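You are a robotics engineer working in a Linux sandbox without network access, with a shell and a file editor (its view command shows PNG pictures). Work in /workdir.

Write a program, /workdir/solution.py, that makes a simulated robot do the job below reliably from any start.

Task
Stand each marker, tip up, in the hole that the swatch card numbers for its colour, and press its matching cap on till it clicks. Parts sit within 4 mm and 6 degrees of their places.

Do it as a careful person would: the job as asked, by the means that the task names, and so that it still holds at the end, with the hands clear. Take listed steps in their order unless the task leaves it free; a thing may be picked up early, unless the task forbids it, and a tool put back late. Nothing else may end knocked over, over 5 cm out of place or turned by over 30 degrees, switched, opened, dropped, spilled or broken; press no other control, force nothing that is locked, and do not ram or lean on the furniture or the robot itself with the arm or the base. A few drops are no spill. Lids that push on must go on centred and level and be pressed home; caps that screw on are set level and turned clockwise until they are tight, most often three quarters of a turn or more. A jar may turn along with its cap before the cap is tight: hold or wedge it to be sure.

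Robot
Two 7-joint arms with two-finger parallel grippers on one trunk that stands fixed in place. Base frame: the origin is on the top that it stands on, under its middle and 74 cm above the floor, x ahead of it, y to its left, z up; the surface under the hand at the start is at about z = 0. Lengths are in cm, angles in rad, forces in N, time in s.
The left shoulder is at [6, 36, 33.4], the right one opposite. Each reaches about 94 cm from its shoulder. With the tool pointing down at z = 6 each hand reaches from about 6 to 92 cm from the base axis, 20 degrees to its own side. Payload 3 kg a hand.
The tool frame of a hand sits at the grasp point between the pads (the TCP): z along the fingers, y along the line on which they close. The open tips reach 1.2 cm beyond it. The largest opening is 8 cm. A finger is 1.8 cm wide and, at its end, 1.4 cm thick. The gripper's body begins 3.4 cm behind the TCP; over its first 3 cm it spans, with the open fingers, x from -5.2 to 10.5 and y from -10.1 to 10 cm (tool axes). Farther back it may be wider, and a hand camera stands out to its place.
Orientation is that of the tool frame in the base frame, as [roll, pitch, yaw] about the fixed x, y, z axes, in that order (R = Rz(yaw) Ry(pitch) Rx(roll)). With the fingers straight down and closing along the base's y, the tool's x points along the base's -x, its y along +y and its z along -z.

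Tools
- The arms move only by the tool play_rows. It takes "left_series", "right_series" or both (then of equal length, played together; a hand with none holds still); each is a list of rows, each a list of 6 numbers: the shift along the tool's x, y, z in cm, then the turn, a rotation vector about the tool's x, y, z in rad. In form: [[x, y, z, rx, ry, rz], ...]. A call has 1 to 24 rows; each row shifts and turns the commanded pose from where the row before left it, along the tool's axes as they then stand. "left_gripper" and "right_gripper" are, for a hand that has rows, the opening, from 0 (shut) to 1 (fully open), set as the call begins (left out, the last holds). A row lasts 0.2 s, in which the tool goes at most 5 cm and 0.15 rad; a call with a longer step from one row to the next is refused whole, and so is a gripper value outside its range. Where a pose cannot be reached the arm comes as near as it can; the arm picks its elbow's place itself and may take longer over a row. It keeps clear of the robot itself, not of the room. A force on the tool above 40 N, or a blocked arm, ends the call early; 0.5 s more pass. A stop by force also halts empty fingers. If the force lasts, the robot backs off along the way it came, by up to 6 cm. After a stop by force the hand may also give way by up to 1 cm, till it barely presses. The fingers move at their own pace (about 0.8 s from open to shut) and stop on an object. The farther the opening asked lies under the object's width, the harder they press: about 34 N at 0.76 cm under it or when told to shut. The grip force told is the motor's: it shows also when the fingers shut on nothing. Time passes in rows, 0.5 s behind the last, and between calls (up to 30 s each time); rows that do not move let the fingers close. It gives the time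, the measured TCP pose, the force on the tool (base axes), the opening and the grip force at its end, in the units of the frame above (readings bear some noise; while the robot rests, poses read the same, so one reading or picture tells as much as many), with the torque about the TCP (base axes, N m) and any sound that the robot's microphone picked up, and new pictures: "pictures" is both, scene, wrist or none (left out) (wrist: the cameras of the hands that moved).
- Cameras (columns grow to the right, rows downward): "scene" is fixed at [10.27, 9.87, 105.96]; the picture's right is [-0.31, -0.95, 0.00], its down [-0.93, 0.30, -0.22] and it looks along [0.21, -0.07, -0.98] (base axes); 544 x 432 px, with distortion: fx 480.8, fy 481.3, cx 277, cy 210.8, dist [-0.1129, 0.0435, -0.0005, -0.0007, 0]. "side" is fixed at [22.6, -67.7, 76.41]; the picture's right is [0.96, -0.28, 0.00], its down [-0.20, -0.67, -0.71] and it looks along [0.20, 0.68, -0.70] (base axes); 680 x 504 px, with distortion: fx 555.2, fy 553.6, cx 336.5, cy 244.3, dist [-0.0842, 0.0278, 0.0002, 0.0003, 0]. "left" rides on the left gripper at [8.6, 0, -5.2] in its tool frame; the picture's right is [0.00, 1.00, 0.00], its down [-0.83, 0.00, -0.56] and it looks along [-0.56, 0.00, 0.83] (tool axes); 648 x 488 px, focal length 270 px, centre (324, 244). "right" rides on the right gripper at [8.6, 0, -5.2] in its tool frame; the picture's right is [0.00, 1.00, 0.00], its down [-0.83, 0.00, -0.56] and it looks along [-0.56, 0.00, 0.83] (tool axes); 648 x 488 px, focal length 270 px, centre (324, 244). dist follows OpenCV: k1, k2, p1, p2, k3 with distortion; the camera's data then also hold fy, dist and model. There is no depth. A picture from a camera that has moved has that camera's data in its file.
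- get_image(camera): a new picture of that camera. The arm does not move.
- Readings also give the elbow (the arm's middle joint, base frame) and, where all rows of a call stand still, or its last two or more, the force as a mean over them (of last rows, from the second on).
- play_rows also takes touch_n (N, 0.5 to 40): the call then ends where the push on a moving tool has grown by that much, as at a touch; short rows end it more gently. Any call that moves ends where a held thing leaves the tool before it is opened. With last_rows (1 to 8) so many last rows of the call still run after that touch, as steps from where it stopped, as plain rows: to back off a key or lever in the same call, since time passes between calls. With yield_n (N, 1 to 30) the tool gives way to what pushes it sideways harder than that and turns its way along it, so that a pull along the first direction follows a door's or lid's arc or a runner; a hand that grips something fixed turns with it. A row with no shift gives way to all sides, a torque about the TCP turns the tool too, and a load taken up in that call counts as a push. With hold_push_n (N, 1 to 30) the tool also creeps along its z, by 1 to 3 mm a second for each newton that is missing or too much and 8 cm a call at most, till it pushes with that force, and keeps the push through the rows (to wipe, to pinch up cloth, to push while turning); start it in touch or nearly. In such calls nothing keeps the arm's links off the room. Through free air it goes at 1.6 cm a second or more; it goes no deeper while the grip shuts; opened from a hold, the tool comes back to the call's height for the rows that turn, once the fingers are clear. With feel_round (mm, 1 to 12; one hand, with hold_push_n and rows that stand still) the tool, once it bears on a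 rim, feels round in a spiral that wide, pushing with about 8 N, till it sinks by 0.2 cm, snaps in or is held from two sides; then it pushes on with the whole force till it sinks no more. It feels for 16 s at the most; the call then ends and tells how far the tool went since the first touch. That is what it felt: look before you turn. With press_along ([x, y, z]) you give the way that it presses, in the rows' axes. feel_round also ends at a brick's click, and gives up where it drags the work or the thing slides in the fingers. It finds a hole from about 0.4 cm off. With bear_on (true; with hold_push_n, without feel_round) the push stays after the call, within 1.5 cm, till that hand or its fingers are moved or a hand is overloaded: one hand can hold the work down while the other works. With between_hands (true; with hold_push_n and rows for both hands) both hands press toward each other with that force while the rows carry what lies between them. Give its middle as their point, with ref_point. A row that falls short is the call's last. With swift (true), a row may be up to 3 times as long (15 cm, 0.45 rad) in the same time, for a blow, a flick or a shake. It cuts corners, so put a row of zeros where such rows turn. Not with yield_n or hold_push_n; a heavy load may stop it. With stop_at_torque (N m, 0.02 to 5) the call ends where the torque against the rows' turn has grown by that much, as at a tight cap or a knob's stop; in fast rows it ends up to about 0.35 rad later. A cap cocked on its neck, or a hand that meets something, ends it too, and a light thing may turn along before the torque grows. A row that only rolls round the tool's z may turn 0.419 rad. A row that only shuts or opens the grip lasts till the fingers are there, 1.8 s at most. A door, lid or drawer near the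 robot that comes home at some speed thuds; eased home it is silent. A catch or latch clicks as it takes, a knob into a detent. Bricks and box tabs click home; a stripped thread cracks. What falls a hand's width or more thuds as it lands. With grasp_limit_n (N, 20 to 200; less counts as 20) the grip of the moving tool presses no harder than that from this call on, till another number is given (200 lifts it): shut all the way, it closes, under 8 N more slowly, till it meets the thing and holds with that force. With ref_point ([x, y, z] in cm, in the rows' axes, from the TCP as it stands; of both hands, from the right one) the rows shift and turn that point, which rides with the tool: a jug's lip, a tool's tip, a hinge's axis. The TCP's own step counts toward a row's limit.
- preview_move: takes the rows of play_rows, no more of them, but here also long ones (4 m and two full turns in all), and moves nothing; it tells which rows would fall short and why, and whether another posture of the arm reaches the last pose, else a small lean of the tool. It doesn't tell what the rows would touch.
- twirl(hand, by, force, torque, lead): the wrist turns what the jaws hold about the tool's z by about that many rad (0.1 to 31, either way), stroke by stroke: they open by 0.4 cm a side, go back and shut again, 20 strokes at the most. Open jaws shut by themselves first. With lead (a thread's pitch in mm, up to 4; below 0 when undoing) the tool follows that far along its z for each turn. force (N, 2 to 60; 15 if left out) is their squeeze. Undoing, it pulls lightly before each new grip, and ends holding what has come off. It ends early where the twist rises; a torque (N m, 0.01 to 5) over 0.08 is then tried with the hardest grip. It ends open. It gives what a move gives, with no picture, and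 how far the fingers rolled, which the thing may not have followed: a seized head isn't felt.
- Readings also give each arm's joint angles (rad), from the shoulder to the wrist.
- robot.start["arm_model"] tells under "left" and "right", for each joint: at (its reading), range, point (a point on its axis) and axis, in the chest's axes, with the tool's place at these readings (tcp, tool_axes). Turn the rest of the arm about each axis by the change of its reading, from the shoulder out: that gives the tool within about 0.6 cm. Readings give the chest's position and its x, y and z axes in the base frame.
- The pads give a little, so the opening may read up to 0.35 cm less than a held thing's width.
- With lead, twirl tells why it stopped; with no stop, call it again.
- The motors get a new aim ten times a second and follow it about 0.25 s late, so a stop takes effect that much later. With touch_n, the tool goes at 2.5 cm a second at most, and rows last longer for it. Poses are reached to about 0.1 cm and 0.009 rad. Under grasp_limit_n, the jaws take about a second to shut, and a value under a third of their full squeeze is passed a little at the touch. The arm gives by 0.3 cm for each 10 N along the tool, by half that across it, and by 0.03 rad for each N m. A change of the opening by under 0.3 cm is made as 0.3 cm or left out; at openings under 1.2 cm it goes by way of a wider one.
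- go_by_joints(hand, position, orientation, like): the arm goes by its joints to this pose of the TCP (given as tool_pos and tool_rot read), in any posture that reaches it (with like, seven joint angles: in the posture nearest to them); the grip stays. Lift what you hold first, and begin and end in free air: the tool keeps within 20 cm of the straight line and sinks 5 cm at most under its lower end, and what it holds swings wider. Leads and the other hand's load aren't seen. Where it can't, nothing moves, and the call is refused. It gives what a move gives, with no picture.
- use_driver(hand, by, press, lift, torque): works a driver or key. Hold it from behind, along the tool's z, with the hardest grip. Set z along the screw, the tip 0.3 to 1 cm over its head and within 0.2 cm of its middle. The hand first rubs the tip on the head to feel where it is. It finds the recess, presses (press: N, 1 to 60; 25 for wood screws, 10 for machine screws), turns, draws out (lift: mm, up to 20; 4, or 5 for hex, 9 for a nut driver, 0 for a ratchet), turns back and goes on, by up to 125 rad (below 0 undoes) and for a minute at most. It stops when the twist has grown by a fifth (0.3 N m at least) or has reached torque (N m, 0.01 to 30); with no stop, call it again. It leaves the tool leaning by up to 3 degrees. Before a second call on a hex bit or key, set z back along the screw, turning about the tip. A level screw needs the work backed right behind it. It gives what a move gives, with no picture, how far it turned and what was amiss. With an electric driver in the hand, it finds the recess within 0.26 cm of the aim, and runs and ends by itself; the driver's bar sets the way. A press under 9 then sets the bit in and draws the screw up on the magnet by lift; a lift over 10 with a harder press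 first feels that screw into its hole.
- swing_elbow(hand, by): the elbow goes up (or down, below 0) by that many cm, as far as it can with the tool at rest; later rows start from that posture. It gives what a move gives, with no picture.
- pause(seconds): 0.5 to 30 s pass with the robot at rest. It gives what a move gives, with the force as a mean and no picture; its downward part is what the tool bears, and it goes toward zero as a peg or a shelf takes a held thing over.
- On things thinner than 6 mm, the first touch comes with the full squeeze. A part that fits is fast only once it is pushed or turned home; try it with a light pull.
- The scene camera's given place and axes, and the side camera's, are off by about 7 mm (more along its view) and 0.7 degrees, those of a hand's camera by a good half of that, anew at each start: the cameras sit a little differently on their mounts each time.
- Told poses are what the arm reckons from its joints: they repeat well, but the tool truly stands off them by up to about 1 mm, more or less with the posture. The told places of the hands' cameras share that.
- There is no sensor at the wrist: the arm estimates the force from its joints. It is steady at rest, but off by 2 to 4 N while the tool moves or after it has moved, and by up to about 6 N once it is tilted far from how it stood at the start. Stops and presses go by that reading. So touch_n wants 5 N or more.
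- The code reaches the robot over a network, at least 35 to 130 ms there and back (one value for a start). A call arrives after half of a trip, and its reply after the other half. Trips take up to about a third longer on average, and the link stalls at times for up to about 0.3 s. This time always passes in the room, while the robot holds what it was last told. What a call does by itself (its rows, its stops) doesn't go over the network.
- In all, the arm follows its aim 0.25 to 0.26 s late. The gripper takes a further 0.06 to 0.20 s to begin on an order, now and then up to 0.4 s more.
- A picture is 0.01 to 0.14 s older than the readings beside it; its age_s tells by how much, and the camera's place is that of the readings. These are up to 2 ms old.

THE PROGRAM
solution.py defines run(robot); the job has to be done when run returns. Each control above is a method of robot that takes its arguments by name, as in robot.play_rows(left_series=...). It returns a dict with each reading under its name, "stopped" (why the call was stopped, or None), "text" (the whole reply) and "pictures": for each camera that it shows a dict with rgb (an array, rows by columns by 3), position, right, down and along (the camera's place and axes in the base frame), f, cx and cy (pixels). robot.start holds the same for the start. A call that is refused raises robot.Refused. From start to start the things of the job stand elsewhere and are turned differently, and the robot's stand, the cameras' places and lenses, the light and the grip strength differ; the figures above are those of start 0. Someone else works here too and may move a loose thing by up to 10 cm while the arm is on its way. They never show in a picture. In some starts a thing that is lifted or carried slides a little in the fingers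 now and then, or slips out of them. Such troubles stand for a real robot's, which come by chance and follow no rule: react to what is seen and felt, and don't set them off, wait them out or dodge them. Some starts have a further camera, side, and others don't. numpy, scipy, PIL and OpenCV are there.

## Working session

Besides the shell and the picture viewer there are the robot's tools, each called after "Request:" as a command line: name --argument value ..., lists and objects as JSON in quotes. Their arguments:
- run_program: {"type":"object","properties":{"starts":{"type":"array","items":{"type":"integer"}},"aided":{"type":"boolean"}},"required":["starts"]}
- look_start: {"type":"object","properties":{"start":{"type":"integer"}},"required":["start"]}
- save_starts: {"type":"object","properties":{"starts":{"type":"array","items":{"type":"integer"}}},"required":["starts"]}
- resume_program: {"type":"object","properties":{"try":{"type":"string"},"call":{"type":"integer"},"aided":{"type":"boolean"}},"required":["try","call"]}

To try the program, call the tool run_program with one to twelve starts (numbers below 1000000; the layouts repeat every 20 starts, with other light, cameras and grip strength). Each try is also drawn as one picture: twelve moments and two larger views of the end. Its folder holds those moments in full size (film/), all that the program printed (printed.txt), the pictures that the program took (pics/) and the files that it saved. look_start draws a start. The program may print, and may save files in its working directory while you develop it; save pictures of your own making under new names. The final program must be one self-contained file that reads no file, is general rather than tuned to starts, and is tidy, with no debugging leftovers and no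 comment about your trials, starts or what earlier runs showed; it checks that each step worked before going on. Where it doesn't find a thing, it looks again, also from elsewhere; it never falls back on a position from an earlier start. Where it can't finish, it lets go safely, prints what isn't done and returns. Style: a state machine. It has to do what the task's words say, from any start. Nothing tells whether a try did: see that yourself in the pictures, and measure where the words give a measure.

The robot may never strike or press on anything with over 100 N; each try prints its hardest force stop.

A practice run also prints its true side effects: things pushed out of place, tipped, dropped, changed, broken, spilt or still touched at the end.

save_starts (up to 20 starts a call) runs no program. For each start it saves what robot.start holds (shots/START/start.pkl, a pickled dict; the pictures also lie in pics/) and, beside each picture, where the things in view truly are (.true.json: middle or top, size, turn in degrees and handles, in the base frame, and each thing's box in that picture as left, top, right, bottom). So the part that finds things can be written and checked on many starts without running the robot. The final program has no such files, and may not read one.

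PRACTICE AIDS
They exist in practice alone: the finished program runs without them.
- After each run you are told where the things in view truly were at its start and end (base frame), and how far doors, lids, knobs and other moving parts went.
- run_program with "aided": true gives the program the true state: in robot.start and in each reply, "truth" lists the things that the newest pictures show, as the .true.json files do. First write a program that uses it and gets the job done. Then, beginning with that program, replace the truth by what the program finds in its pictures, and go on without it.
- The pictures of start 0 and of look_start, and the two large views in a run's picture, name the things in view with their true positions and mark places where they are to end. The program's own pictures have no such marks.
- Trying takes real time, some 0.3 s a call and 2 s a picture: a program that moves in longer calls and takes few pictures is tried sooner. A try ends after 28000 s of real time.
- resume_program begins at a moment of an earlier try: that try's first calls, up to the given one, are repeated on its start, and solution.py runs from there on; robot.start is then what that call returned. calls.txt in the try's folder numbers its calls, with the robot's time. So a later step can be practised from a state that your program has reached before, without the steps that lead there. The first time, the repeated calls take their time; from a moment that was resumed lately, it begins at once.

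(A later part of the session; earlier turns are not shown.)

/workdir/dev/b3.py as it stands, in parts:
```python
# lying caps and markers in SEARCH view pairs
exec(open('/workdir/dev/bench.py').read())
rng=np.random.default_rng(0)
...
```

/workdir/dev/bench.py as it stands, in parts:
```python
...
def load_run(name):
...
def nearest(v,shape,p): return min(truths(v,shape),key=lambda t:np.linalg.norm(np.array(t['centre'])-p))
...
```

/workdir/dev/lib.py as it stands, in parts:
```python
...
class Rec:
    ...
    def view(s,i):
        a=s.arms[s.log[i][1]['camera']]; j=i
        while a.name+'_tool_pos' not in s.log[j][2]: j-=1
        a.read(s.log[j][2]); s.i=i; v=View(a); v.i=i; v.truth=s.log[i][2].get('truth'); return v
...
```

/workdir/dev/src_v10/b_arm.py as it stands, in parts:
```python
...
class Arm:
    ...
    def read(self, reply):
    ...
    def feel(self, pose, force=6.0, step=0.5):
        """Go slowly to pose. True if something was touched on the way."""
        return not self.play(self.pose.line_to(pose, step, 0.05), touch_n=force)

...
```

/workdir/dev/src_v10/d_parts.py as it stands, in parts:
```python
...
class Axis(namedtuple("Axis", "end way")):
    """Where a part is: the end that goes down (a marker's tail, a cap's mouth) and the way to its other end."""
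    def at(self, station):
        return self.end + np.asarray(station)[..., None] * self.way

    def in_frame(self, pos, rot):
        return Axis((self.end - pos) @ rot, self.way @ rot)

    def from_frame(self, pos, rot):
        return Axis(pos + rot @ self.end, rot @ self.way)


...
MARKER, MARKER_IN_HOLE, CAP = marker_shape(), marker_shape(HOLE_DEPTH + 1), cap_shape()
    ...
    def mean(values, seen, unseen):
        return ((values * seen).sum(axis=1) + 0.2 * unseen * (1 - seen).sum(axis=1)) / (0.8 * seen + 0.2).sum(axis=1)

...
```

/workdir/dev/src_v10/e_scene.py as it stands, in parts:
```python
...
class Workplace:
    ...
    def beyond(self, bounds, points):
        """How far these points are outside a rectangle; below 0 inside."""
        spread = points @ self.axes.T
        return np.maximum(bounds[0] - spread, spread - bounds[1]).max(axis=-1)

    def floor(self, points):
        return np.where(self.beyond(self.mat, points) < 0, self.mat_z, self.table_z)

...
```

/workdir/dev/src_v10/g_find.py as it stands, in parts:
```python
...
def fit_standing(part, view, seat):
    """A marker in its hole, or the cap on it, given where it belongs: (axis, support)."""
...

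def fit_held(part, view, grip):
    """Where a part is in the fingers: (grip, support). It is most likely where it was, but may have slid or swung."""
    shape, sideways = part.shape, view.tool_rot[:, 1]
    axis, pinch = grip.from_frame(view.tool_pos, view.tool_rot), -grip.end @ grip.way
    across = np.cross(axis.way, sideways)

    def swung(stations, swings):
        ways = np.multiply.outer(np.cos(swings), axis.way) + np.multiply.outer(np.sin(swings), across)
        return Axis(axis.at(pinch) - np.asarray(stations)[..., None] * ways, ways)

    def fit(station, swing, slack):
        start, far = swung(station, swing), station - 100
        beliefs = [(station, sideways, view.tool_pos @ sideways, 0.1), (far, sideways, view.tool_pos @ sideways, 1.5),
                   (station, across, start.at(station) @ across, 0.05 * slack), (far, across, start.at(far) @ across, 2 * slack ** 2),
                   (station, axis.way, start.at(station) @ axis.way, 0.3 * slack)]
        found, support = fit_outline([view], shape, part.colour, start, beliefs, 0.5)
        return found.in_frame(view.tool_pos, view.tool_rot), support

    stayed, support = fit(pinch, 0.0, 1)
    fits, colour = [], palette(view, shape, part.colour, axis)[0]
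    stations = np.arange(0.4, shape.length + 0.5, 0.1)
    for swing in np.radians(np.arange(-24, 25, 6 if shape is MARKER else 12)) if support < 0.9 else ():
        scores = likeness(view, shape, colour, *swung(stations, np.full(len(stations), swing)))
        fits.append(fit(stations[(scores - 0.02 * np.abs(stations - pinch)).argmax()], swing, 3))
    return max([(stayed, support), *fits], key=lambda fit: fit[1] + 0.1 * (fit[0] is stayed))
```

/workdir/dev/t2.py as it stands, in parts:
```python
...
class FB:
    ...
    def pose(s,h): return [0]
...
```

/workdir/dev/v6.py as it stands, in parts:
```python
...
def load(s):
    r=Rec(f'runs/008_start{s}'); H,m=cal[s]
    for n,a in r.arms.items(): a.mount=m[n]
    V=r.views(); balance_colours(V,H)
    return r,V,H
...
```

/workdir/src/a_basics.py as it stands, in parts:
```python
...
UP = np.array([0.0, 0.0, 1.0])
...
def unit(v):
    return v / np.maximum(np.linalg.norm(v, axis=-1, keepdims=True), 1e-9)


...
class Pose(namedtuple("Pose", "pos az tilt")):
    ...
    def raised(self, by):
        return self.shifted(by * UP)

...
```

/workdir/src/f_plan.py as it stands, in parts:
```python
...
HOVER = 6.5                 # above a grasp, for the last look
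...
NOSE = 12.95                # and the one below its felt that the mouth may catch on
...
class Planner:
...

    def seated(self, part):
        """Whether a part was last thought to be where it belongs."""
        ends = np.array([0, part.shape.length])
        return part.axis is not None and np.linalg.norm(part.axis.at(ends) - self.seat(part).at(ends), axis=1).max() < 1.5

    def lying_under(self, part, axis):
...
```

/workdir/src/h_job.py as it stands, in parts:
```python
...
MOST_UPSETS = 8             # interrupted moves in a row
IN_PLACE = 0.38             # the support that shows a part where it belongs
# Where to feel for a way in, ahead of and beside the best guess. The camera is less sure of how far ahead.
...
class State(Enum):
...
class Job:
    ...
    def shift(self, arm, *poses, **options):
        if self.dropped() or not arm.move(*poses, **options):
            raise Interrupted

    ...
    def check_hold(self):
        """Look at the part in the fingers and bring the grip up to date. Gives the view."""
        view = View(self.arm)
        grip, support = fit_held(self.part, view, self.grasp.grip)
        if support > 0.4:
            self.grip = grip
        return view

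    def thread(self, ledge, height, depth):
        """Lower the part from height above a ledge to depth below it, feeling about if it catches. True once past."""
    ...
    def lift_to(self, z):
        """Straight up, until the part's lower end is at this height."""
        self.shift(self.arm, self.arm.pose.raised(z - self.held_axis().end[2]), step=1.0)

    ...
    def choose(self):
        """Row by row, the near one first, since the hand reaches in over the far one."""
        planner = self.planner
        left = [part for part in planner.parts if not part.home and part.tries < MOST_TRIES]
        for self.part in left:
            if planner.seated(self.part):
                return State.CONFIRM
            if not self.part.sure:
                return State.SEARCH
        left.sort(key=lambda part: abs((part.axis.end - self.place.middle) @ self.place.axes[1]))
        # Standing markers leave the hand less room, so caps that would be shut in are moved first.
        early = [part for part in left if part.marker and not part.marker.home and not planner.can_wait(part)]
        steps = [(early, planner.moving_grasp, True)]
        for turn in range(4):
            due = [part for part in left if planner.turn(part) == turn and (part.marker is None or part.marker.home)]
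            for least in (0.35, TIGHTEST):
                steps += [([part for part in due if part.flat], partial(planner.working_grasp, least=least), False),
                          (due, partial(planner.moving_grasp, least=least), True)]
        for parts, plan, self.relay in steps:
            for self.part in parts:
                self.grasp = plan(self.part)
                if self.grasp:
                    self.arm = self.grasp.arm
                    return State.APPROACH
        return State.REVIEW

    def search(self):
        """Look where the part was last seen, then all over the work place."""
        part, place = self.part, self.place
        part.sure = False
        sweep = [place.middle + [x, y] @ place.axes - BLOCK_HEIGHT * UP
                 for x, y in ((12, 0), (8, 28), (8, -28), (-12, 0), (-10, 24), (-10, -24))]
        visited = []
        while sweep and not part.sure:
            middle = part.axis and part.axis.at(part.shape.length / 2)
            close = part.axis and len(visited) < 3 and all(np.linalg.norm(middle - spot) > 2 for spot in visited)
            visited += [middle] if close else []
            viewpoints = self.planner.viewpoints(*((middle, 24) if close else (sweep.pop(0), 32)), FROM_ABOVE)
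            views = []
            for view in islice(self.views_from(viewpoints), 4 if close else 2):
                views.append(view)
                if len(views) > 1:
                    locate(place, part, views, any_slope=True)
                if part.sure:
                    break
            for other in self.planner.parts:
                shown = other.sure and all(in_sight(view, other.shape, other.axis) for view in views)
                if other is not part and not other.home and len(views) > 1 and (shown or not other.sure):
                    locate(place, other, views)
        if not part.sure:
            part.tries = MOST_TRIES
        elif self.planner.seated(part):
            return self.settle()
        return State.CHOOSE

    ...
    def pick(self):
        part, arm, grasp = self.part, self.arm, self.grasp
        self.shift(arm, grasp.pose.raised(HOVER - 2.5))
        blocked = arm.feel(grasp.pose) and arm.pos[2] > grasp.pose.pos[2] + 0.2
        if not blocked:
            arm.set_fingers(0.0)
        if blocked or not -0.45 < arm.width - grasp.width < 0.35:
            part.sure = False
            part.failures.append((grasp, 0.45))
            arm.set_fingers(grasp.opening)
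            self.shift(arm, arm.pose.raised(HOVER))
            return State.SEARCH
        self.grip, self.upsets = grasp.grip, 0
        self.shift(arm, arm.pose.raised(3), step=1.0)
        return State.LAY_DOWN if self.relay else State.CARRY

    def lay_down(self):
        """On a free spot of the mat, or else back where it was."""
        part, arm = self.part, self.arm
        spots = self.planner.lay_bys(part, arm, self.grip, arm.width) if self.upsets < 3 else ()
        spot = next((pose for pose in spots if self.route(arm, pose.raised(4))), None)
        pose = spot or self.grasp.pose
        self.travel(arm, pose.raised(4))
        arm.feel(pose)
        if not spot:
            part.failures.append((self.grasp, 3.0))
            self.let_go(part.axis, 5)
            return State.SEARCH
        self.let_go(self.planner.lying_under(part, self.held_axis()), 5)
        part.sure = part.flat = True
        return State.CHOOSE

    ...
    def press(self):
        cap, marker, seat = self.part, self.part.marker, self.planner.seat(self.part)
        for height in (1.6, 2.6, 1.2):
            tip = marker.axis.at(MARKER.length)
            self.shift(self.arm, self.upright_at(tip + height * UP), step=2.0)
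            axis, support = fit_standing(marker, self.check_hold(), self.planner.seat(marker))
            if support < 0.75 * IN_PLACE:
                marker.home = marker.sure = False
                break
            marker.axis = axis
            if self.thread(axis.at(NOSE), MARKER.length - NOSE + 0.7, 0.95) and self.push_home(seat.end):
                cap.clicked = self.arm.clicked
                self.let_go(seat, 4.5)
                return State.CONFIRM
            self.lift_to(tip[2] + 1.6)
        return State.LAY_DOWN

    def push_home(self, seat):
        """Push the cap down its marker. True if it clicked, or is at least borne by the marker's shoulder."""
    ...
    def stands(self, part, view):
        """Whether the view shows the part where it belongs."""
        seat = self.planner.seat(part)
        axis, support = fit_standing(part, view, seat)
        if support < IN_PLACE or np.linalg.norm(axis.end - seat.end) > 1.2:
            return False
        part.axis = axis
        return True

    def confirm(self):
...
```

```bash
cd /workdir; cat > dev/odd.py <<'EOF'
# prints the irregular lines of traces
import sys,re,pickle,collections
for d in sys.argv[1:]:
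    L=open(d+'/trace.txt').read().split('\n'); print('==',d,collections.Counter(l.split()[2] for l in L if len(l.split())>2 and l.split()[2].isupper()))
    prev=''
    for i,l in enumerate(L):
        w=l.split()
        if len(w)<3: continue
        odd=any(k in l for k in('INTERRUPTED','FAILED','SEARCH','TAMP','RECOVER','stopped','unsure','REVIEW')) or re.search(r'(STAND|PRESS|CARRY) \w+ -> LAY|APPROACH \w+ -> CHOOSE',l)
        m=re.search(r'sup ([\d.]+)',l)
        if m and float(m[1])<0.55: odd=True
        m=re.search(r'dend \[(.*?)\] dang ([\d.]+)',l)
        if m and (float(m[2])>3.5 or max(abs(float(x)) for x in m[1].split())>0.35): odd=True
        m=re.search(r'tilt (\d+)/(\d+)',l)
        if m and abs(int(m[1])-min(int(m[2]),180-int(m[2])))>3: odd=True
        if 'feel 6.0 touch' in l and 'feel 6' in L[i+1] : odd=True
        if 'feel 33' in l: odd=True
        if odd: print(l[:200])
EOF
python3 dev/odd.py runs/010_*
```

```text
== runs/010_start20 Counter({'CHOOSE': 28, 'APPROACH': 24, 'PICK': 24, 'CARRY': 17, 'CONFIRM': 16, 'STAND': 8, 'PRESS': 8, 'LAY_DOWN': 6, 'SEARCH': 4, 'SURVEY': 1, 'PLAY': 1, 'RECOVER': 1, 'REVIEW': 1})
  50    69 SURVEY - -> CHOOSE unsure ['mred', 'mblue'] worst [32.17 -0.52  5.27] cpu 41
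  50    69 CHOOSE mred -> SEARCH  cpu 0
  59   115 SEARCH mred -> CHOOSE sure True flat True at [31.65 14.99  2.49] err [ 0.05 -0.01 -0.01] tilt 90/90 cpu 3
  59   115 CHOOSE mblue -> SEARCH  cpu 0
  71   138 SEARCH mblue -> CHOOSE sure True flat True at [ 31.68 -15.99   2.49] err [ 0.08  0.01 -0.01] tilt 90/90 cpu 3
 226   410     PLAY FAILED right stopped in row 3 (right hand): the held thing left the tool; the commanded pose is now the measured one (30.6,-7.7,25.2 az360 t-58) at (42.9,-26.1,25.3 az338 t15) F [ 
 226   410 CARRY cviolet INTERRUPTED [(None, '(40.0,46.0,36.0 az110 t0)', 2.42), ('stopped in row 3 (right hand): the held thing left the tool; the commanded pose is now the measured one', '(42.9,-26.
 227   412 RECOVER cviolet -> CHOOSE  cpu 0
 227   412 CHOOSE cviolet -> SEARCH  cpu 0
 233   423 SEARCH cviolet -> CHOOSE sure True flat True at [ 44.12 -27.42   1.77] err [ 0.02 -0.02 -0.03] tilt 90/90 cpu 1
 409   736 PICK cgreen -> SEARCH w 2.90  cpu 0
 414   744 SEARCH cgreen -> CHOOSE sure True flat True at [ 49.62 -11.17   1.77] err [-0.08  0.03 -0.03] tilt 90/90 cpu 1
 445   801     feel 33 free left [0.19 0.11 0.68] F [ 4.1  0.1 24.9] click 
 513   914     fit_held cyellow sup 1.00 dend [ 0.37 -0.01 -0.18] dang 2.6 err [ 0.23 -0.06 -0.21] tilt 3/0
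 515   918     feel 6.0 touch left [-0.01  0.    0.86] F [ 2.9 -1.2  0.8]  
 560   996 CHOOSE cblue -> REVIEW  cpu 0
 563  1000 REVIEW cblue -> DONE  cpu 0
== runs/010_start26 Counter({'CHOOSE': 25, 'APPROACH': 22, 'PICK': 22, 'CARRY': 16, 'CONFIRM': 16, 'STAND': 8, 'PRESS': 8, 'LAY_DOWN': 6, 'SEARCH': 2, 'SURVEY': 1, 'REVIEW': 1})
  57    74 SURVEY - -> CHOOSE unsure ['mred', 'mblue', 'cpink', 'cgreen'] worst [27.22 -0.49  5.26] cpu 40
  57    74 CHOOSE mred -> SEARCH  cpu 0
  68   122 SEARCH mred -> CHOOSE sure True flat True at [26.71 14.96  2.48] err [ 0.11 -0.04 -0.02] tilt 90/90 cpu 5
  68   122 CHOOSE mblue -> SEARCH  cpu 0
  81   146 SEARCH mblue -> CHOOSE sure True flat True at [ 26.7  -16.02   2.48] err [ 0.1  -0.02 -0.02] tilt 90/90 cpu 4
 166   301     fit_standing mviolet sup 0.44 end [24.72 -7.67  1.78] top [24.69 -7.64 16.08] err [0.1  0.04 0.03] tilt 0/0
 512   908     fit_standing mgreen sup 0.44 end [29.72 -2.89  1.79] top [29.73 -2.88 16.09] err [-0.07  0.01  0.04] tilt 0/0
 550   974     fit_standing mblue sup 0.53 end [29.72  1.92  1.75] top [29.62  1.96 16.05] err [-0.03  0.04 -0.  ] tilt 0/0
 557   985 CHOOSE cblue -> REVIEW  cpu 0
 560   989 REVIEW cblue -> DONE  cpu 0
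== runs/010_start39 Counter({'CHOOSE': 27, 'APPROACH': 24, 'PICK': 24, 'CARRY': 16, 'CONFIRM': 16, 'STAND': 8, 'PRESS': 8, 'LAY_DOWN': 6, 'SEARCH': 4, 'SURVEY': 1, 'REVIEW': 1})
  49    67 SURVEY - -> CHOOSE unsure ['mred', 'mblue'] worst [32.2  -5.49  5.24] cpu 40
  49    67 CHOOSE mred -> SEARCH  cpu 0
  58   112 SEARCH mred -> CHOOSE sure True flat True at [31.71 10.    2.46] err [ 0.11 -0.   -0.04] tilt 90/90 cpu 2
  58   112 CHOOSE mblue -> SEARCH  cpu 0
  71   134 SEARCH mblue -> CHOOSE sure True flat True at [ 31.72 -20.97   2.46] err [ 0.12  0.03 -0.04] tilt 90/90 cpu 3
  82   161     feel 6.0 touch left [0.02 0.07 0.42] F [ 1.  -0.2  0. ]  stopped in row 8 (left hand): the force on the tool passed its limit at 40 N (the readings are from after the stop); the command
  84   164 PICK cgreen -> SEARCH w 2.00  cpu 0
  90   170 SEARCH cgreen -> CHOOSE sure True flat True at [29.56 30.69  0.64] err [-0.04 -0.01 -0.06] tilt 90/90 cpu 1
  98   185 PICK cgreen -> SEARCH w 1.96  cpu 0
 105   196 SEARCH cgreen -> CHOOSE sure True flat True at [29.57 30.68  0.64] err [-0.03 -0.02 -0.06] tilt 90/90 cpu 1
 167   304     fit_held mviolet sup 0.46 dend [ 0.07 -0.01  0.05] dang 0.1 err [ 0.11  0.05 -0.09] tilt 0/3
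 209   374     fit_standing mviolet sup 0.52 end [ 29.71 -12.69   1.74] top [ 29.67 -12.56  16.03] err [-0.01 -0.03 -0.02] tilt 1/1
 277   498     fit_held corange sup 0.96 dend [ 0.37  0.03 -0.14] dang 4.1 err [ 0.15 -0.04 -0.13] tilt 4/1
 279   502     feel 6.0 touch left [0.02 0.01 0.88] F [ 1.2 -2.1  2.6]  
 367   653     fit_held mteal sup 0.90 dend [-0.03  0.05  0.98] dang 4.2 err [-0.34  0.02 -0.42] tilt 4/0
 369   657     feel 6.0 touch left [ 0.01 -0.05  3.5 ] F [ 0.7 -1.6  0.2]  
 372   660     feel 6.0 touch left [-0.01  0.03  3.49] F [ 1.8 -1.2  0.6]  
 375   664     feel 6.0 touch left [ 0.01 -0.06  3.45] F [ 0.7 -1.   0.9]  
 378   668     feel 6.0 touch left [0.07 0.02 3.48] F [ 0.2 -0.8  1. ]  
 381   672     feel 6.0 touch left [ 0.   -0.01  3.48] F [ 0.7 -1.1 -0.1]  
 384   676     feel 6.0 touch left [ 0.02 -0.05  3.49] F [ 2.1 -1.6  0.4]  
 523   932     fit_resting cyellow sup 0.80 moved [ 0.09 -0.01  0.  ] like 0.18 err [0.01 0.05 0.03] tilt 65/111
 589  1043     fit_standing mgreen sup 0.53 end [34.7  -7.9   1.73] top [34.66 -7.83 16.03] err [-0.02  0.04 -0.02] tilt 0/0
 596  1054 CHOOSE cgreen -> REVIEW  cpu 0
 601  1065 REVIEW cgreen -> DONE  cpu 0
```

View /workdir/runs/010_start39/film.png

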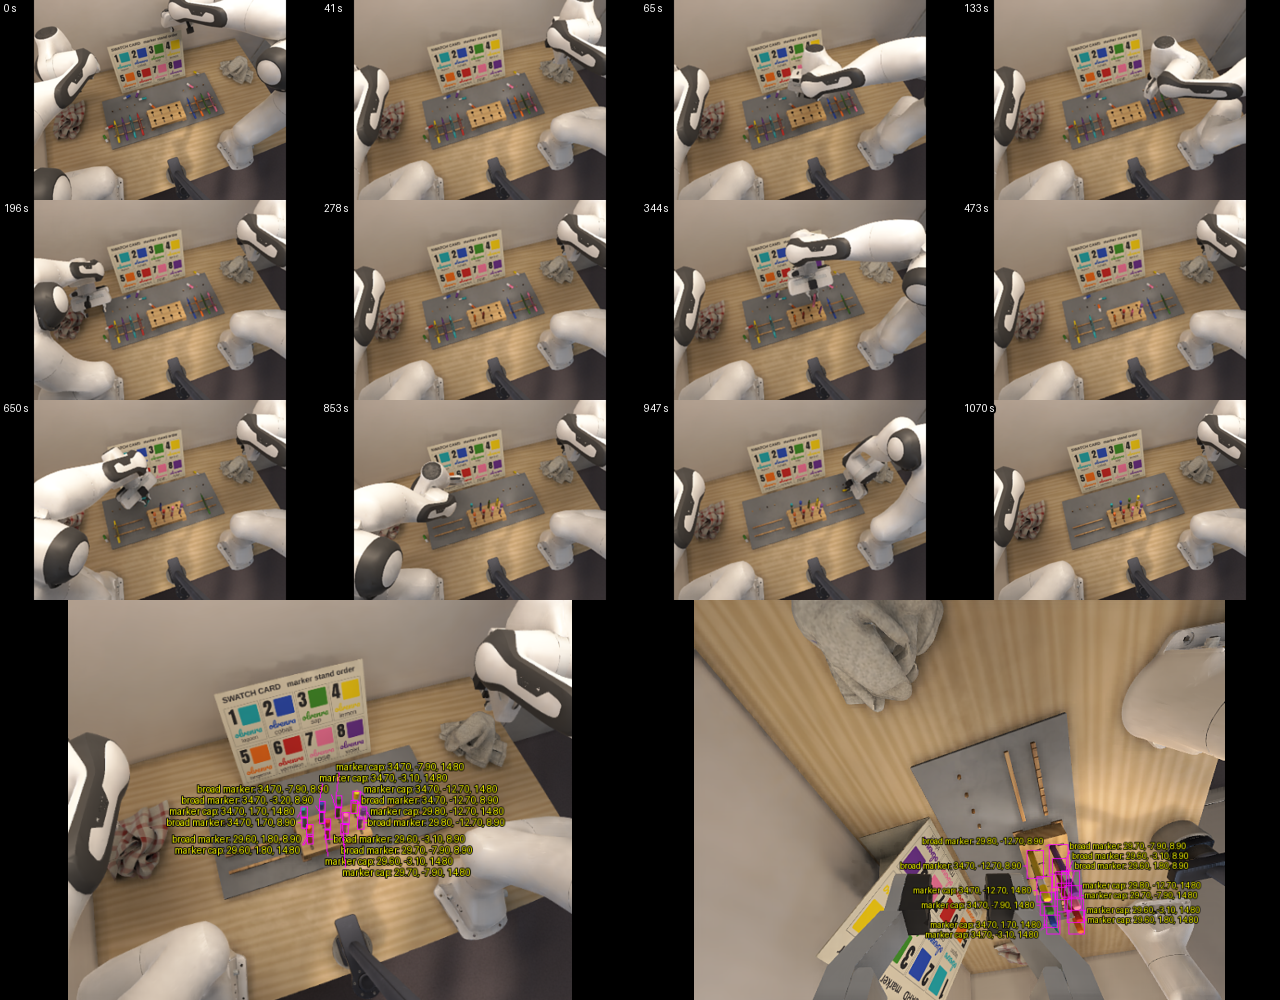

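```bash
cd /workdir && awk '$1>=71 && $1<=110' runs/010_start39/trace.txt | cut -c1-200; echo; awk '$1>=355 && $1<=395' runs/010_start39/trace.txt | cut -c1-170; echo; awk '$1>=396 && $1<=420' runs/010_start20/trace.txt | cut -c1-170; echo;  awk '$1>=212 && $1<=240' runs/010_start20/trace.txt | cut -c1-170; grep -h "CHOOSE cgreen" runs/010_start39/trace.txt
```

```text
  71   134 SEARCH mblue -> CHOOSE sure True flat True at [ 31.72 -20.97   2.46] err [ 0.12  0.03 -0.04] tilt 90/90 cpu 3
  71   134 CHOOSE cgreen -> APPROACH left (30.7,31.1,1.6 az197 t25) open 2.0 st 3.5 RELAY cpu 5
  80   158     fit_resting cgreen sup 1.00 moved [ 0.04 -0.07  0.  ] like 0.96 err [-0.   -0.03 -0.05] tilt 90/90
  80   158 APPROACH cgreen -> PICK  cpu 0
  82   161     feel 6.0 touch left [0.02 0.07 0.42] F [ 1.  -0.2  0. ]  stopped in row 8 (left hand): the force on the tool passed its limit at 40 N (the readings are from after the stop); the command
  84   164 PICK cgreen -> SEARCH w 2.00  cpu 0
  90   170 SEARCH cgreen -> CHOOSE sure True flat True at [29.56 30.69  0.64] err [-0.04 -0.01 -0.06] tilt 90/90 cpu 1
  90   170 CHOOSE cgreen -> APPROACH left (30.7,31.0,1.6 az18 t-25) open 2.0 st 3.4 RELAY cpu 1
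  94   179     fit_resting cgreen sup 0.94 moved [ 0.02  0.04 -0.  ] like 0.36 err [-0.02  0.03 -0.06] tilt 90/90
  94   179 APPROACH cgreen -> PICK  cpu 0
  96   183     feel 6.0 touch left [ 0.01 -0.    0.41] F [-0.1  0.6 -0.7]  
  98   185 PICK cgreen -> SEARCH w 1.96  cpu 0
 105   196 SEARCH cgreen -> CHOOSE sure True flat True at [29.57 30.68  0.64] err [-0.03 -0.02 -0.06] tilt 90/90 cpu 1
 105   196 CHOOSE mred -> APPROACH left (35.2,10.0,3.5 az180 t33) open 2.8 st 10.7  cpu 1
 109   202     fit_resting mred sup 0.93 moved [0.01 0.03 0.  ] like 1.00 err [ 0.1  -0.03 -0.03] tilt 90/90
 109   202 APPROACH mred -> PICK  cpu 0

 357   637     fit_resting mteal sup 0.99 moved [ 0.   -0.01  0.  ] like 1.00 err [ 0.1  -0.03 -0.04] tilt 90/90
 357   637 APPROACH mteal -> PICK  cpu 0
 359   640     feel 6.0 free left [-0.06 -0.02  0.05] F [ 1.8 -0.4 -0.5]  
 361   642 PICK mteal -> CARRY w 1.20  cpu 0
 365   651     fit_held mteal sup 0.81 dend [ 0.08  0.04 -0.  ] dang 0.3 err [ 0.06 -0.03  0.02] tilt 0/0
 365   651 CARRY mteal -> STAND w 1.20  cpu 1
 367   653     fit_held mteal sup 0.90 dend [-0.03  0.05  0.98] dang 4.2 err [-0.34  0.02 -0.42] tilt 4/0
 369   657     feel 6.0 touch left [ 0.01 -0.05  3.5 ] F [ 0.7 -1.6  0.2]  
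 372   660     feel 6.0 touch left [-0.01  0.03  3.49] F [ 1.8 -1.2  0.6]  
 375   664     feel 6.0 touch left [ 0.01 -0.06  3.45] F [ 0.7 -1.   0.9]  
 378   668     feel 6.0 touch left [0.07 0.02 3.48] F [ 0.2 -0.8  1. ]  
 381   672     feel 6.0 touch left [ 0.   -0.01  3.48] F [ 0.7 -1.1 -0.1]  
 384   676     feel 6.0 touch left [ 0.02 -0.05  3.49] F [ 2.1 -1.6  0.4]  
 387   679     feel 6.0 touch left [-0.11  0.    3.43] F [ 0.7 -2.3  0.1]  
 390   682     fit_held mteal sup 0.86 dend [ 0.11 -0.07 -0.07] dang 0.7 err [0.07 0.04 0.04] tilt 5/5
 392   687     feel 6.0 touch left [ 0.04 -0.02  0.97] F [ 0.  -0.6  0.5]  
 394   690 STAND mteal -> CONFIRM w 2.20  cpu 1
 395   690     fit_standing mteal sup 0.75 end [34.7   1.71  1.74] top [34.62  1.66 16.04] err [-0.04 -0.02 -0.01] tilt 0/0
 395   690 CONFIRM mteal -> CHOOSE  cpu 0
 395   690 CHOOSE mgreen -> APPROACH right (33.0,-29.9,3.5 az180 t40) open 2.8 st 8.4  cpu 1

 396   713     fit_standing myellow sup 0.95 end [34.68 -7.73  1.78] top [34.62 -7.74 16.08] err [-0.05 -0.04  0.03] tilt 0/0
 396   713 CONFIRM myellow -> CHOOSE  cpu 0
 396   713 CHOOSE cgreen -> APPROACH right (44.1,-5.2,2.7 az230 t38) open 2.9 st 3.7  cpu 0
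 404   728     fit_resting cgreen sup 1.00 moved [ 0.15 -0.09  0.  ] like 0.96 err [-0.06  0.06 -0.03] tilt 90/90
 404   728 APPROACH cgreen -> PICK  cpu 0
 406   731     feel 6.0 free left [ 0.01  0.01 -0.  ] F [ 0.9 -1.  -0.3]  
 409   736 PICK cgreen -> SEARCH w 2.90  cpu 0
 414   744 SEARCH cgreen -> CHOOSE sure True flat True at [ 49.62 -11.17   1.77] err [-0.08  0.03 -0.03] tilt 90/90 cpu 1
 414   744 CHOOSE cgreen -> APPROACH right (49.6,-11.2,2.4 az170 t0) open 5.8 st 2.3 RELAY cpu 1
 417   749     fit_resting cgreen sup 1.00 moved [ 0.11 -0.04  0.  ] like 1.00 err [ 0.01 -0.01 -0.03] tilt 90/90
 417   749 APPROACH cgreen -> PICK  cpu 0
 419   752     feel 6.0 free left [ 0.01 -0.04 -0.03] F [ 1.7 -1.5 -0.4]  

 212   389     feel 6.0 free left [-0.05  0.04 -0.02] F [ 3.2  0.  -1.1]  
 213   392     feel 20 touch left [0.06 0.04 1.49] F [ 2.9 -0.6  1.3] click 
 215   394 PRESS cpink -> CONFIRM w 2.40 click cpu 0
 216   394     fit_standing cpink sup 0.98 end [29.71 -2.93 12.49] top [29.73 -2.92 17.09] err [ 0.02 -0.03 -0.01] tilt 0/0
 216   394 CONFIRM cpink -> CHOOSE  cpu 0
 216   394 CHOOSE cviolet -> APPROACH right (45.6,-30.4,2.7 az332 t32) open 2.5 st 3.3  cpu 0
 220   402     fit_resting cviolet sup 1.00 moved [0.1  0.08 0.  ] like 0.93 err [-0.03 -0.06 -0.02] tilt 90/90
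 220   402 APPROACH cviolet -> PICK  cpu 0
 222   405     feel 6.0 free left [ 0.02 -0.04  0.01] F [ 0.  -0.5 -0.7]  
 224   408 PICK cviolet -> CARRY w 1.32  cpu 0
 226   410     PLAY FAILED right stopped in row 3 (right hand): the held thing left the tool; the commanded pose is now the measured one (30.6,-7.7,25.2 az360 t-58) at (4
 226   410 CARRY cviolet INTERRUPTED [(None, '(40.0,46.0,36.0 az110 t0)', 2.42), ('stopped in row 3 (right hand): the held thing left the tool; the commanded pose is now 
 227   412 RECOVER cviolet -> CHOOSE  cpu 0
 227   412 CHOOSE cviolet -> SEARCH  cpu 0
 233   423 SEARCH cviolet -> CHOOSE sure True flat True at [ 44.12 -27.42   1.77] err [ 0.02 -0.02 -0.03] tilt 90/90 cpu 1
 233   423 CHOOSE cred -> APPROACH right (44.4,12.4,2.6 az315 t-15) open 2.5 st 1.2 RELAY cpu 2
 238   433     fit_resting cred sup 0.85 moved [0.15 0.1  0.  ] like 0.48 err [ 0.04 -0.07 -0.03] tilt 90/90
 238   433 APPROACH cred -> PICK  cpu 0
 240   436     feel 6.0 free left [0.03 0.02 0.01] F [ 0.7 -0.9  0.7]  
  71   134 CHOOSE cgreen -> APPROACH left (30.7,31.1,1.6 az197 t25) open 2.0 st 3.5 RELAY cpu 5
  90   170 CHOOSE cgreen -> APPROACH left (30.7,31.0,1.6 az18 t-25) open 2.0 st 3.4 RELAY cpu 1
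 555   980 CHOOSE cgreen -> APPROACH left (29.6,30.7,1.6 az108 t32) open 5.8 st 2.3 RELAY cpu 1
 571  1011 CHOOSE cgreen -> APPROACH right (44.2,-7.2,2.7 az225 t38) open 2.5 st 3.3  cpu 0
 596  1054 CHOOSE cgreen -> REVIEW  cpu 0
```

```bash
cd /workdir && python3 - <<'EOF'
import pickle
L=pickle.load(open('runs/010_start39/log.pkl','rb'))
for i in list(range(78,86))+list(range(92,99)):
    n,kw,r=L[i]; print(i,n,{k:(len(v) if isinstance(v,list) else v) for k,v in kw.items()},r.get('t'),r.get('left_tool_pos'),r.get('left_tool_rot'),r.get('left_contact_force'),r.get('left_moment'),r.get('left_joint angles'),r.get('left_elbow'),r.get('stopped'))
print(L[82][2]['text'][:900])
EOF
```

```text
78 go_by_joints {'hand': 'left', 'position': 3, 'like': 7, 'orientation': 3} 155.3 [30.6, 31.11, 36.02] [-3.14, -0.438, -2.838] [1.2, 0.6, -0.1] [-0.28, 0.09, -0.25] [0.061, -0.698, 0.003, 2.599, 0.155, 1.651, 0.347] [-7.99, 36.79, 62.9] None
79 play_rows {'left_series': 8} 157.5 [30.77, 31.18, 8.05] [3.14, -0.434, -2.838] [1.0, 1.2, -0.7] [-0.34, 0.13, -0.06] [0.098, -0.035, 0.026, 2.908, 0.278, 0.689, 0.176] [13.1, 35.11, 65.3] None
80 get_image {'camera': 'left'} None None None None None None None None
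81 play_rows {'left_series': 2} 158.6 [30.75, 31.12, 5.56] [3.139, -0.436, -2.804] [0.0, -0.7, -0.7] [0.09, 0.13, -0.06] [0.101, 0.07, 0.031, 2.894, 0.339, 0.6, 0.148] [16.4, 34.69, 64.3] None
82 play_rows {'left_series': 8, 'touch_n': 6.0} 160.9 [30.71, 31.12, 2.0] [3.139, -0.436, -2.804] [1.0, -0.2, 0.0] [0.0, 0.33, 0.03] [0.094, 0.227, 0.058, 2.859, 0.41, 0.482, 0.084] [20.99, 34.08, 62.32] stopped in row 8 (left hand): the force on the tool passed its limit at 40 N (the readings are from after the stop); the commanded pose is now the measured one
83 play_rows {'left_series': 3, 'left_gripper': 0.25} 162.0 [30.71, 31.12, 2.0] [3.14, -0.437, -2.806] [0.5, -0.3, 0.4] [0.0, 0.31, 0.01] [0.096, 0.227, 0.058, 2.859, 0.41, 0.482, 0.086] [20.99, 34.08, 62.32] None
84 play_rows {'left_series': 3} 163.9 [30.85, 31.11, 8.53] [3.14, -0.436, -2.805] [-0.7, -0.9, -0.8] [0.01, -0.01, -0.19] [0.099, -0.054, 0.021, 2.908, 0.29, 0.707, 0.195] [12.5, 35.18, 65.4] None
85 play_rows {'left_series': 3} 165.2 [30.77, 31.1, 15.59] [3.14, -0.434, -2.805] [1.1, -1.3, -1.4] [0.06, 0.3, -0.21] [0.079, -0.33, 0.017, 2.906, 0.218, 0.977, 0.269] [3.59, 36.09, 66.0] None
92 play_rows {'left_series': 13} 178.3 [30.62, 31.1, 12.25] [3.136, 0.438, 0.316] [0.5, -0.8, 0.0] [0.1, 0.0, -0.28] [0.216, -0.213, -0.122, 2.92, 0.204, 0.845, -2.89] [7.5, 36.71, 65.99] None
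93 play_rows {'left_series': 3} 179.4 [30.63, 31.1, 8.06] [-3.138, 0.436, 0.319] [1.6, -1.4, -0.6] [-0.05, 0.3, -0.1] [0.244, -0.038, -0.122, 2.911, 0.278, 0.689, -2.951] [12.98, 35.3, 65.3] None
94 get_image {'camera': 'left'} None None None None None None None None
95 play_rows {'left_series': 2} 180.5 [30.66, 31.08, 5.58] [-3.138, 0.436, 0.319] [0.7, 0.2, -0.8] [-0.29, 0.28, -0.17] [0.253, 0.07, -0.11, 2.894, 0.347, 0.606, -3.009] [16.3, 34.3, 64.42] None
96 play_rows {'left_series': 8, 'touch_n': 6.0} 182.9 [30.68, 31.09, 1.99] [3.136, 0.442, 0.317] [-0.1, 0.6, -0.7] [-0.03, -0.09, -0.09] [0.23, 0.23, -0.059, 2.852, 0.471, 0.501, -3.117] [20.9, 33.02, 62.31] stopped in row 8 (left hand): the force on the tool changed by as much as was asked; the commanded pose now lies on the row's line, as far along as the tool got
97 play_rows {'left_series': 3, 'left_gripper': 0.25} 184.1 [30.67, 31.08, 2.0] [-3.14, 0.436, 0.322] [-0.5, 0.3, -1.3] [0.0, -0.02, -0.07] [0.236, 0.227, -0.061, 2.855, 0.463, 0.496, -3.103] [20.9, 32.91, 62.3] None
98 play_rows {'left_series': 3} 185.2 [30.64, 31.08, 8.49] [-3.138, 0.436, 0.322] [1.6, -0.3, -1.2] [-0.03, 0.38, -0.13] [0.237, -0.058, -0.119, 2.913, 0.269, 0.702, -2.943] [12.41, 35.4, 65.4] None
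t: 160.9
left_tool_pos: [30.71, 31.12, 2.0]
left_tool_rot: [3.139, -0.436, -2.804]
left_contact_force: [1.0, -0.2, 0.0]
left_moment: [0.0, 0.33, 0.03]
left_width: 2.0
left_gripper_force: 0.0
left_joint angles: [0.094, 0.227, 0.058, 2.859, 0.41, 0.482, 0.084]
left_elbow: [20.99, 34.08, 62.32]
right_tool_pos: [39.96, -46.02, 35.99]
right_tool_rot: [-3.14, 0.005, -1.918]
right_contact_force: [1.5, -0.4, 0.7]
right_moment: [0.01, 0.26, 0.1]
right_width: 8.0
right_gripper_force: 0.3
right_joint angles: [-0.279, -0.634, -0.009, 2.597, 0.0, 1.176, -1.51]
right_elbow: [-5.6, -32.68, 63.7]
left joints allow a turn about the tool's z of: [4.712, -2.094]
chest position: [0.02, -0.01, 33.39]
chest axes: [[1.0, 0.0, 0.0], [0.0, 1.0, 0.0], [0.0, 0.0, 1.0]]
stops so far: 1, the hardest at 40 N
stopped in row 8 (left hand): the force on the tool passed its limit at 40 N (the readings are from after the 
```

```bash
cd /workdir && export OMP_NUM_THREADS=1; python3 - <<'EOF'
import pickle
L=pickle.load(open('runs/010_start20/log.pkl','rb'))
for i in range(404,410): 
    n,kw,r=L[i]; print(i,n,r.get('t'),r.get('right_width'),r.get('heard'),[t['centre'] for t in (r.get('truth') or []) if t['name']=='marker cap' and t['centre'][2]<3])
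EOF
cat > dev/b10.py <<'EOF'
# stayed against slid fits, nominal and simulated slides
exec(open('/workdir/dev/bench.py').read())
import inspect
src=open('src/g_find.py').read(); src=src[src.index('def fit_held'):].replace('def fit_held','def all_held').replace("if support < 0.9 else ()","")
src=src[:src.index('    return max(')]+'    return (stayed,support),max(fits,key=lambda f:f[1])\n'; exec(src)
rng=np.random.default_rng(1); out=[]
for name in sys.argv[2:]:
    r=load_run(name)
    for i,kind,n,line in r.fits:
        if kind!='fit_held': continue
        p=r.parts[n]; L=p.shape.length/2; v=r.view(i); t=nearest(v,p.shape,v.tool_pos); c=np.array(t['centre']); st=v.tool_pos[2]-c[2]+L
        if t['tilt']>2: continue
        for mode in('nom','slid'):
            g=Axis(c-L*UP+rng.normal(0,.05,3),UP); sw=sl=0
            if mode=='slid':
                k=rng.integers(3); sw=np.radians(rng.uniform(2,12)*rng.choice([-1,1]))*(k!=0); sl=rng.uniform(.2,1.0)*rng.choice([-1,1])*(k!=1); w=np.array([np.sin(sw),0,np.cos(sw)])
                g=Axis(g.at(st)-(st+sl)*w,w)
            g=g.in_frame(v.tool_pos,v.tool_rot); g=Axis(g.end*[1,0,1],unit(g.way*[1,0,1]))
            R=all_held(p,v,g); e=[np.linalg.norm((a.from_frame(v.tool_pos,v.tool_rot).end-(c-L*UP))[:2]) for a,_ in R]
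            out.append((name,i,n,mode,np.degrees(sw),sl,R[0][1],R[1][1],*e))
pickle.dump(out,open(sys.argv[1],'wb'))
EOF
(timeout 570 python3 dev/b10.py dev/h1.pkl 010_start20 010_start26 &) ; timeout 570 python3 dev/b10.py dev/h2.pkl 010_start39 009_start22; sleep 20; ls -la dev/h?.pkl
```

```text
404 get_image None None None [[46.6, -17.6, 1.8], [47.5, 21.5, 1.8], [43.6, -6.6, 1.8], [47.3, -21.8, 1.8]]
405 play_rows 729.2 2.84 None [[46.6, -17.6, 1.8], [47.5, 21.5, 1.8], [49.7, -11.2, 1.8], [47.3, -21.8, 1.8]]
406 play_rows 731.4 2.84 None [[46.6, -17.6, 1.8], [47.5, 21.5, 1.8], [49.7, -11.2, 1.8], [47.3, -21.8, 1.8]]
407 play_rows 733.0 0.0 None [[46.6, -17.6, 1.8], [47.5, 21.5, 1.8], [49.7, -11.2, 1.8], [47.3, -21.8, 1.8]]
408 play_rows 734.6 2.9 None [[46.6, -17.6, 1.8], [47.5, 21.5, 1.8], [49.7, -11.2, 1.8], [47.3, -21.8, 1.8]]
409 play_rows 735.8 2.9 None [[46.6, -17.6, 1.8], [47.5, 21.5, 1.8], [49.7, -11.2, 1.8], [47.3, -21.8, 1.8]]
-rw-r--r-- 1 agent agent 13347 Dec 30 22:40 dev/h1.pkl
-rw-r--r-- 1 agent agent 11269 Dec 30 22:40 dev/h2.pkl
```

```bash
cd /workdir && cat > dev/b11.py <<'EOF'
import pickle,numpy as np
np.set_printoptions(precision=2,suppress=True,linewidth=200)
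O=pickle.load(open('dev/h1.pkl','rb'))+pickle.load(open('dev/h2.pkl','rb'))
for k in 'mc':
  for mode in('nom','slid'):
    A=np.array([o[4:] for o in O if o[2][0]==k and o[3]==mode]); d=A[:,3]-A[:,2]
    print(k,mode,len(A),'stayed sup q',np.quantile(A[:,2],[0,.1,.5,.9]),'diff q',np.quantile(d,[0,.1,.5,.9,1]),'err stayed',np.quantile(A[:,4],[.5,.9,1]),'err slid',np.quantile(A[:,5],[.5,.9,1]))
    for m in(0.05,0.1,0.15,0.2,0.3):
        e=np.where((d>m)&(A[:,2]<0.9),A[:,5],A[:,4]); print('    margin',m,'err>0.25: %.2f  >0.5: %.2f'%((e>.25).mean(),(e>.5).mean()))
EOF
python3 dev/b11.py
```

```text
m nom 62 stayed sup q [0.58 0.78 0.86 0.96] diff q [-0.02 -0.    0.    0.04  0.07] err stayed [0.08 0.14 0.23] err slid [0.11 0.68 1.71]
    margin 0.05 err>0.25: 0.03  >0.5: 0.03
    margin 0.1 err>0.25: 0.00  >0.5: 0.00
    margin 0.15 err>0.25: 0.00  >0.5: 0.00
    margin 0.2 err>0.25: 0.00  >0.5: 0.00
    margin 0.3 err>0.25: 0.00  >0.5: 0.00
m slid 62 stayed sup q [0.38 0.53 0.82 0.9 ] diff q [-0.02 -0.    0.05  0.3   0.44] err stayed [0.22 1.36 1.8 ] err slid [0.1  0.49 1.02]
    margin 0.05 err>0.25: 0.21  >0.5: 0.11
    margin 0.1 err>0.25: 0.27  >0.5: 0.21
    margin 0.15 err>0.25: 0.37  >0.5: 0.29
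    margin 0.2 err>0.25: 0.39  >0.5: 0.31
    margin 0.3 err>0.25: 0.40  >0.5: 0.35
c nom 56 stayed sup q [0.7  0.76 0.89 0.95] diff q [-0.12 -0.01  0.04  0.17  0.26] err stayed [0.07 0.12 0.18] err slid [0.15 0.31 0.38]
    margin 0.05 err>0.25: 0.11  >0.5: 0.00
    margin 0.1 err>0.25: 0.04  >0.5: 0.00
    margin 0.15 err>0.25: 0.04  >0.5: 0.00
    margin 0.2 err>0.25: 0.02  >0.5: 0.00
    margin 0.3 err>0.25: 0.00  >0.5: 0.00
c slid 56 stayed sup q [0.15 0.37 0.79 0.9 ] diff q [-0.04  0.    0.13  0.55  0.85] err stayed [0.28 0.66 0.74] err slid [0.2  0.36 0.46]
    margin 0.05 err>0.25: 0.32  >0.5: 0.00
    margin 0.1 err>0.25: 0.34  >0.5: 0.00
    margin 0.15 err>0.25: 0.43  >0.5: 0.11
    margin 0.2 err>0.25: 0.48  >0.5: 0.20
    margin 0.3 err>0.25: 0.50  >0.5: 0.27
```

```bash
cd /workdir && export OMP_NUM_THREADS=1; python3 - <<'EOF'
p='src/h_job.py'; s=open(p).read()
s=s.replace("IN_PLACE = 0.38 ","IN_PLACE = 0.36 ")
s=s.replace("blocked = arm.feel(grasp.pose) and","blocked = arm.feel(grasp.pose, step=0.3) and")
s=s.replace("self.shift(arm, grasp.pose.raised(HOVER - 2.5))","self.shift(arm, grasp.pose.raised(3.5))")
s=s.replace("        arm.feel(pose)\n","        arm.feel(pose, step=0.35)\n")
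s=s.replace('''            axis, support = fit_standing(marker, self.check_hold(), self.planner.seat(marker))
            if support < 0.75 * IN_PLACE:
                marker.home = marker.sure = False
                break
            marker.axis = axis
            if self.thread(axis.at(NOSE), MARKER.length - NOSE + 0.7, 0.95) and self.push_home(seat.end):
''','''            self.stands(marker, self.check_hold())
            if self.thread(marker.axis.at(NOSE), MARKER.length - NOSE + 0.7, 0.95) and self.push_home(seat.end):
''')
s=s.replace('''            self.lift_to(tip[2] + 1.6)
        return State.LAY_DOWN
''','''            self.lift_to(tip[2] + 1.6)
        marker.home = marker.sure = False
        return State.LAY_DOWN
''')
s=s.replace('''        """Whether the view shows the part where it belongs."""
        seat = self.planner.seat(part)
        axis, support = fit_standing(part, view, seat)
        if support < IN_PLACE or np.linalg.norm(axis.end - seat.end) > 1.2:
            return False
        part.axis = axis
        return True
''','''        """Whether the view shows the part where it belongs; if so, its place is brought up to date."""
        axis, support = fit_standing(part, view, self.planner.seat(part))
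        if support < IN_PLACE or not self.planner.seated(part, axis):
            return False
        part.axis = axis
        return True
''')
s=s.replace("if planner.seated(self.part):","if planner.seated(self.part, self.part.axis):").replace("elif self.planner.seated(part):","elif self.planner.seated(part, part.axis):")
open(p,'w').write(s)
p='src/f_plan.py'; s=open(p).read()
s=s.replace('''    def seated(self, part):
        """Whether a part was last thought to be where it belongs."""
        ends = np.array([0, part.shape.length])
        return part.axis is not None and np.linalg.norm(part.axis.at(ends) - self.seat(part).at(ends), axis=1).max() < 1.5
''','''    def seated(self, part, axis):
        """Whether this is where the part belongs."""
        ends = np.array([0, part.shape.length])
        return axis is not None and np.linalg.norm(axis.at(ends) - self.seat(part).at(ends), axis=1).max() < 1.5
''')
open(p,'w').write(s)
p='src/e_scene.py'; s=open(p).read()
s=s.replace("return np.where(self.beyond(self.mat, points) < 0, self.mat_z, self.table_z)","return np.where(self.beyond(self.mat, points) < 0.3, self.mat_z, self.table_z)")
open(p,'w').write(s)
EOF
F='s/m[a-z]* [lr] t33 s10.7[^;]*; //g'; (timeout 560 python3 dev/p2.py 1 3 7 8 9 > dev/o1.txt 2>&1 &) ; timeout 560 python3 dev/p2.py 19 14 15 16 17 18 > dev/o2.txt 2>&1; sleep 5; sed "$F" dev/o1.txt dev/o2.txt; dev/build.sh dev
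```

```text
1 19s [vi 0.19] [pi] [re] [gr] [ye] [te] [bl]  []
3 7s [or 0.19] [pi] [vi] [te]  []
7 8s [te 0.23] [re] [gr] [ye]  []
8 7s [re] [vi] [ye]  []
9 12s [te] [vi] [or] [re] [bl] [gr]  []
19 10s [or] [pi] [te] [bl] [ye] [gr]  []
14 16s [pi] [re] [ye] [te] [bl] [gr]  []
15 13s cora l t25 s2.8 r0.36 az0 r1.29; [pi] [vi] [ye] [bl]  []
16 4s [re] [or] cblu l t32 s3.3 r0.39 az0 r1.29;  []
17 15s cred l t25 s3.3 r0.38 az0 r1.83; [pi] [or] [bl] [te] [ye]  []
18 19s [bl] [vi] [or] [re] [ye] [te] [gr]  []
1998 solution.py
```

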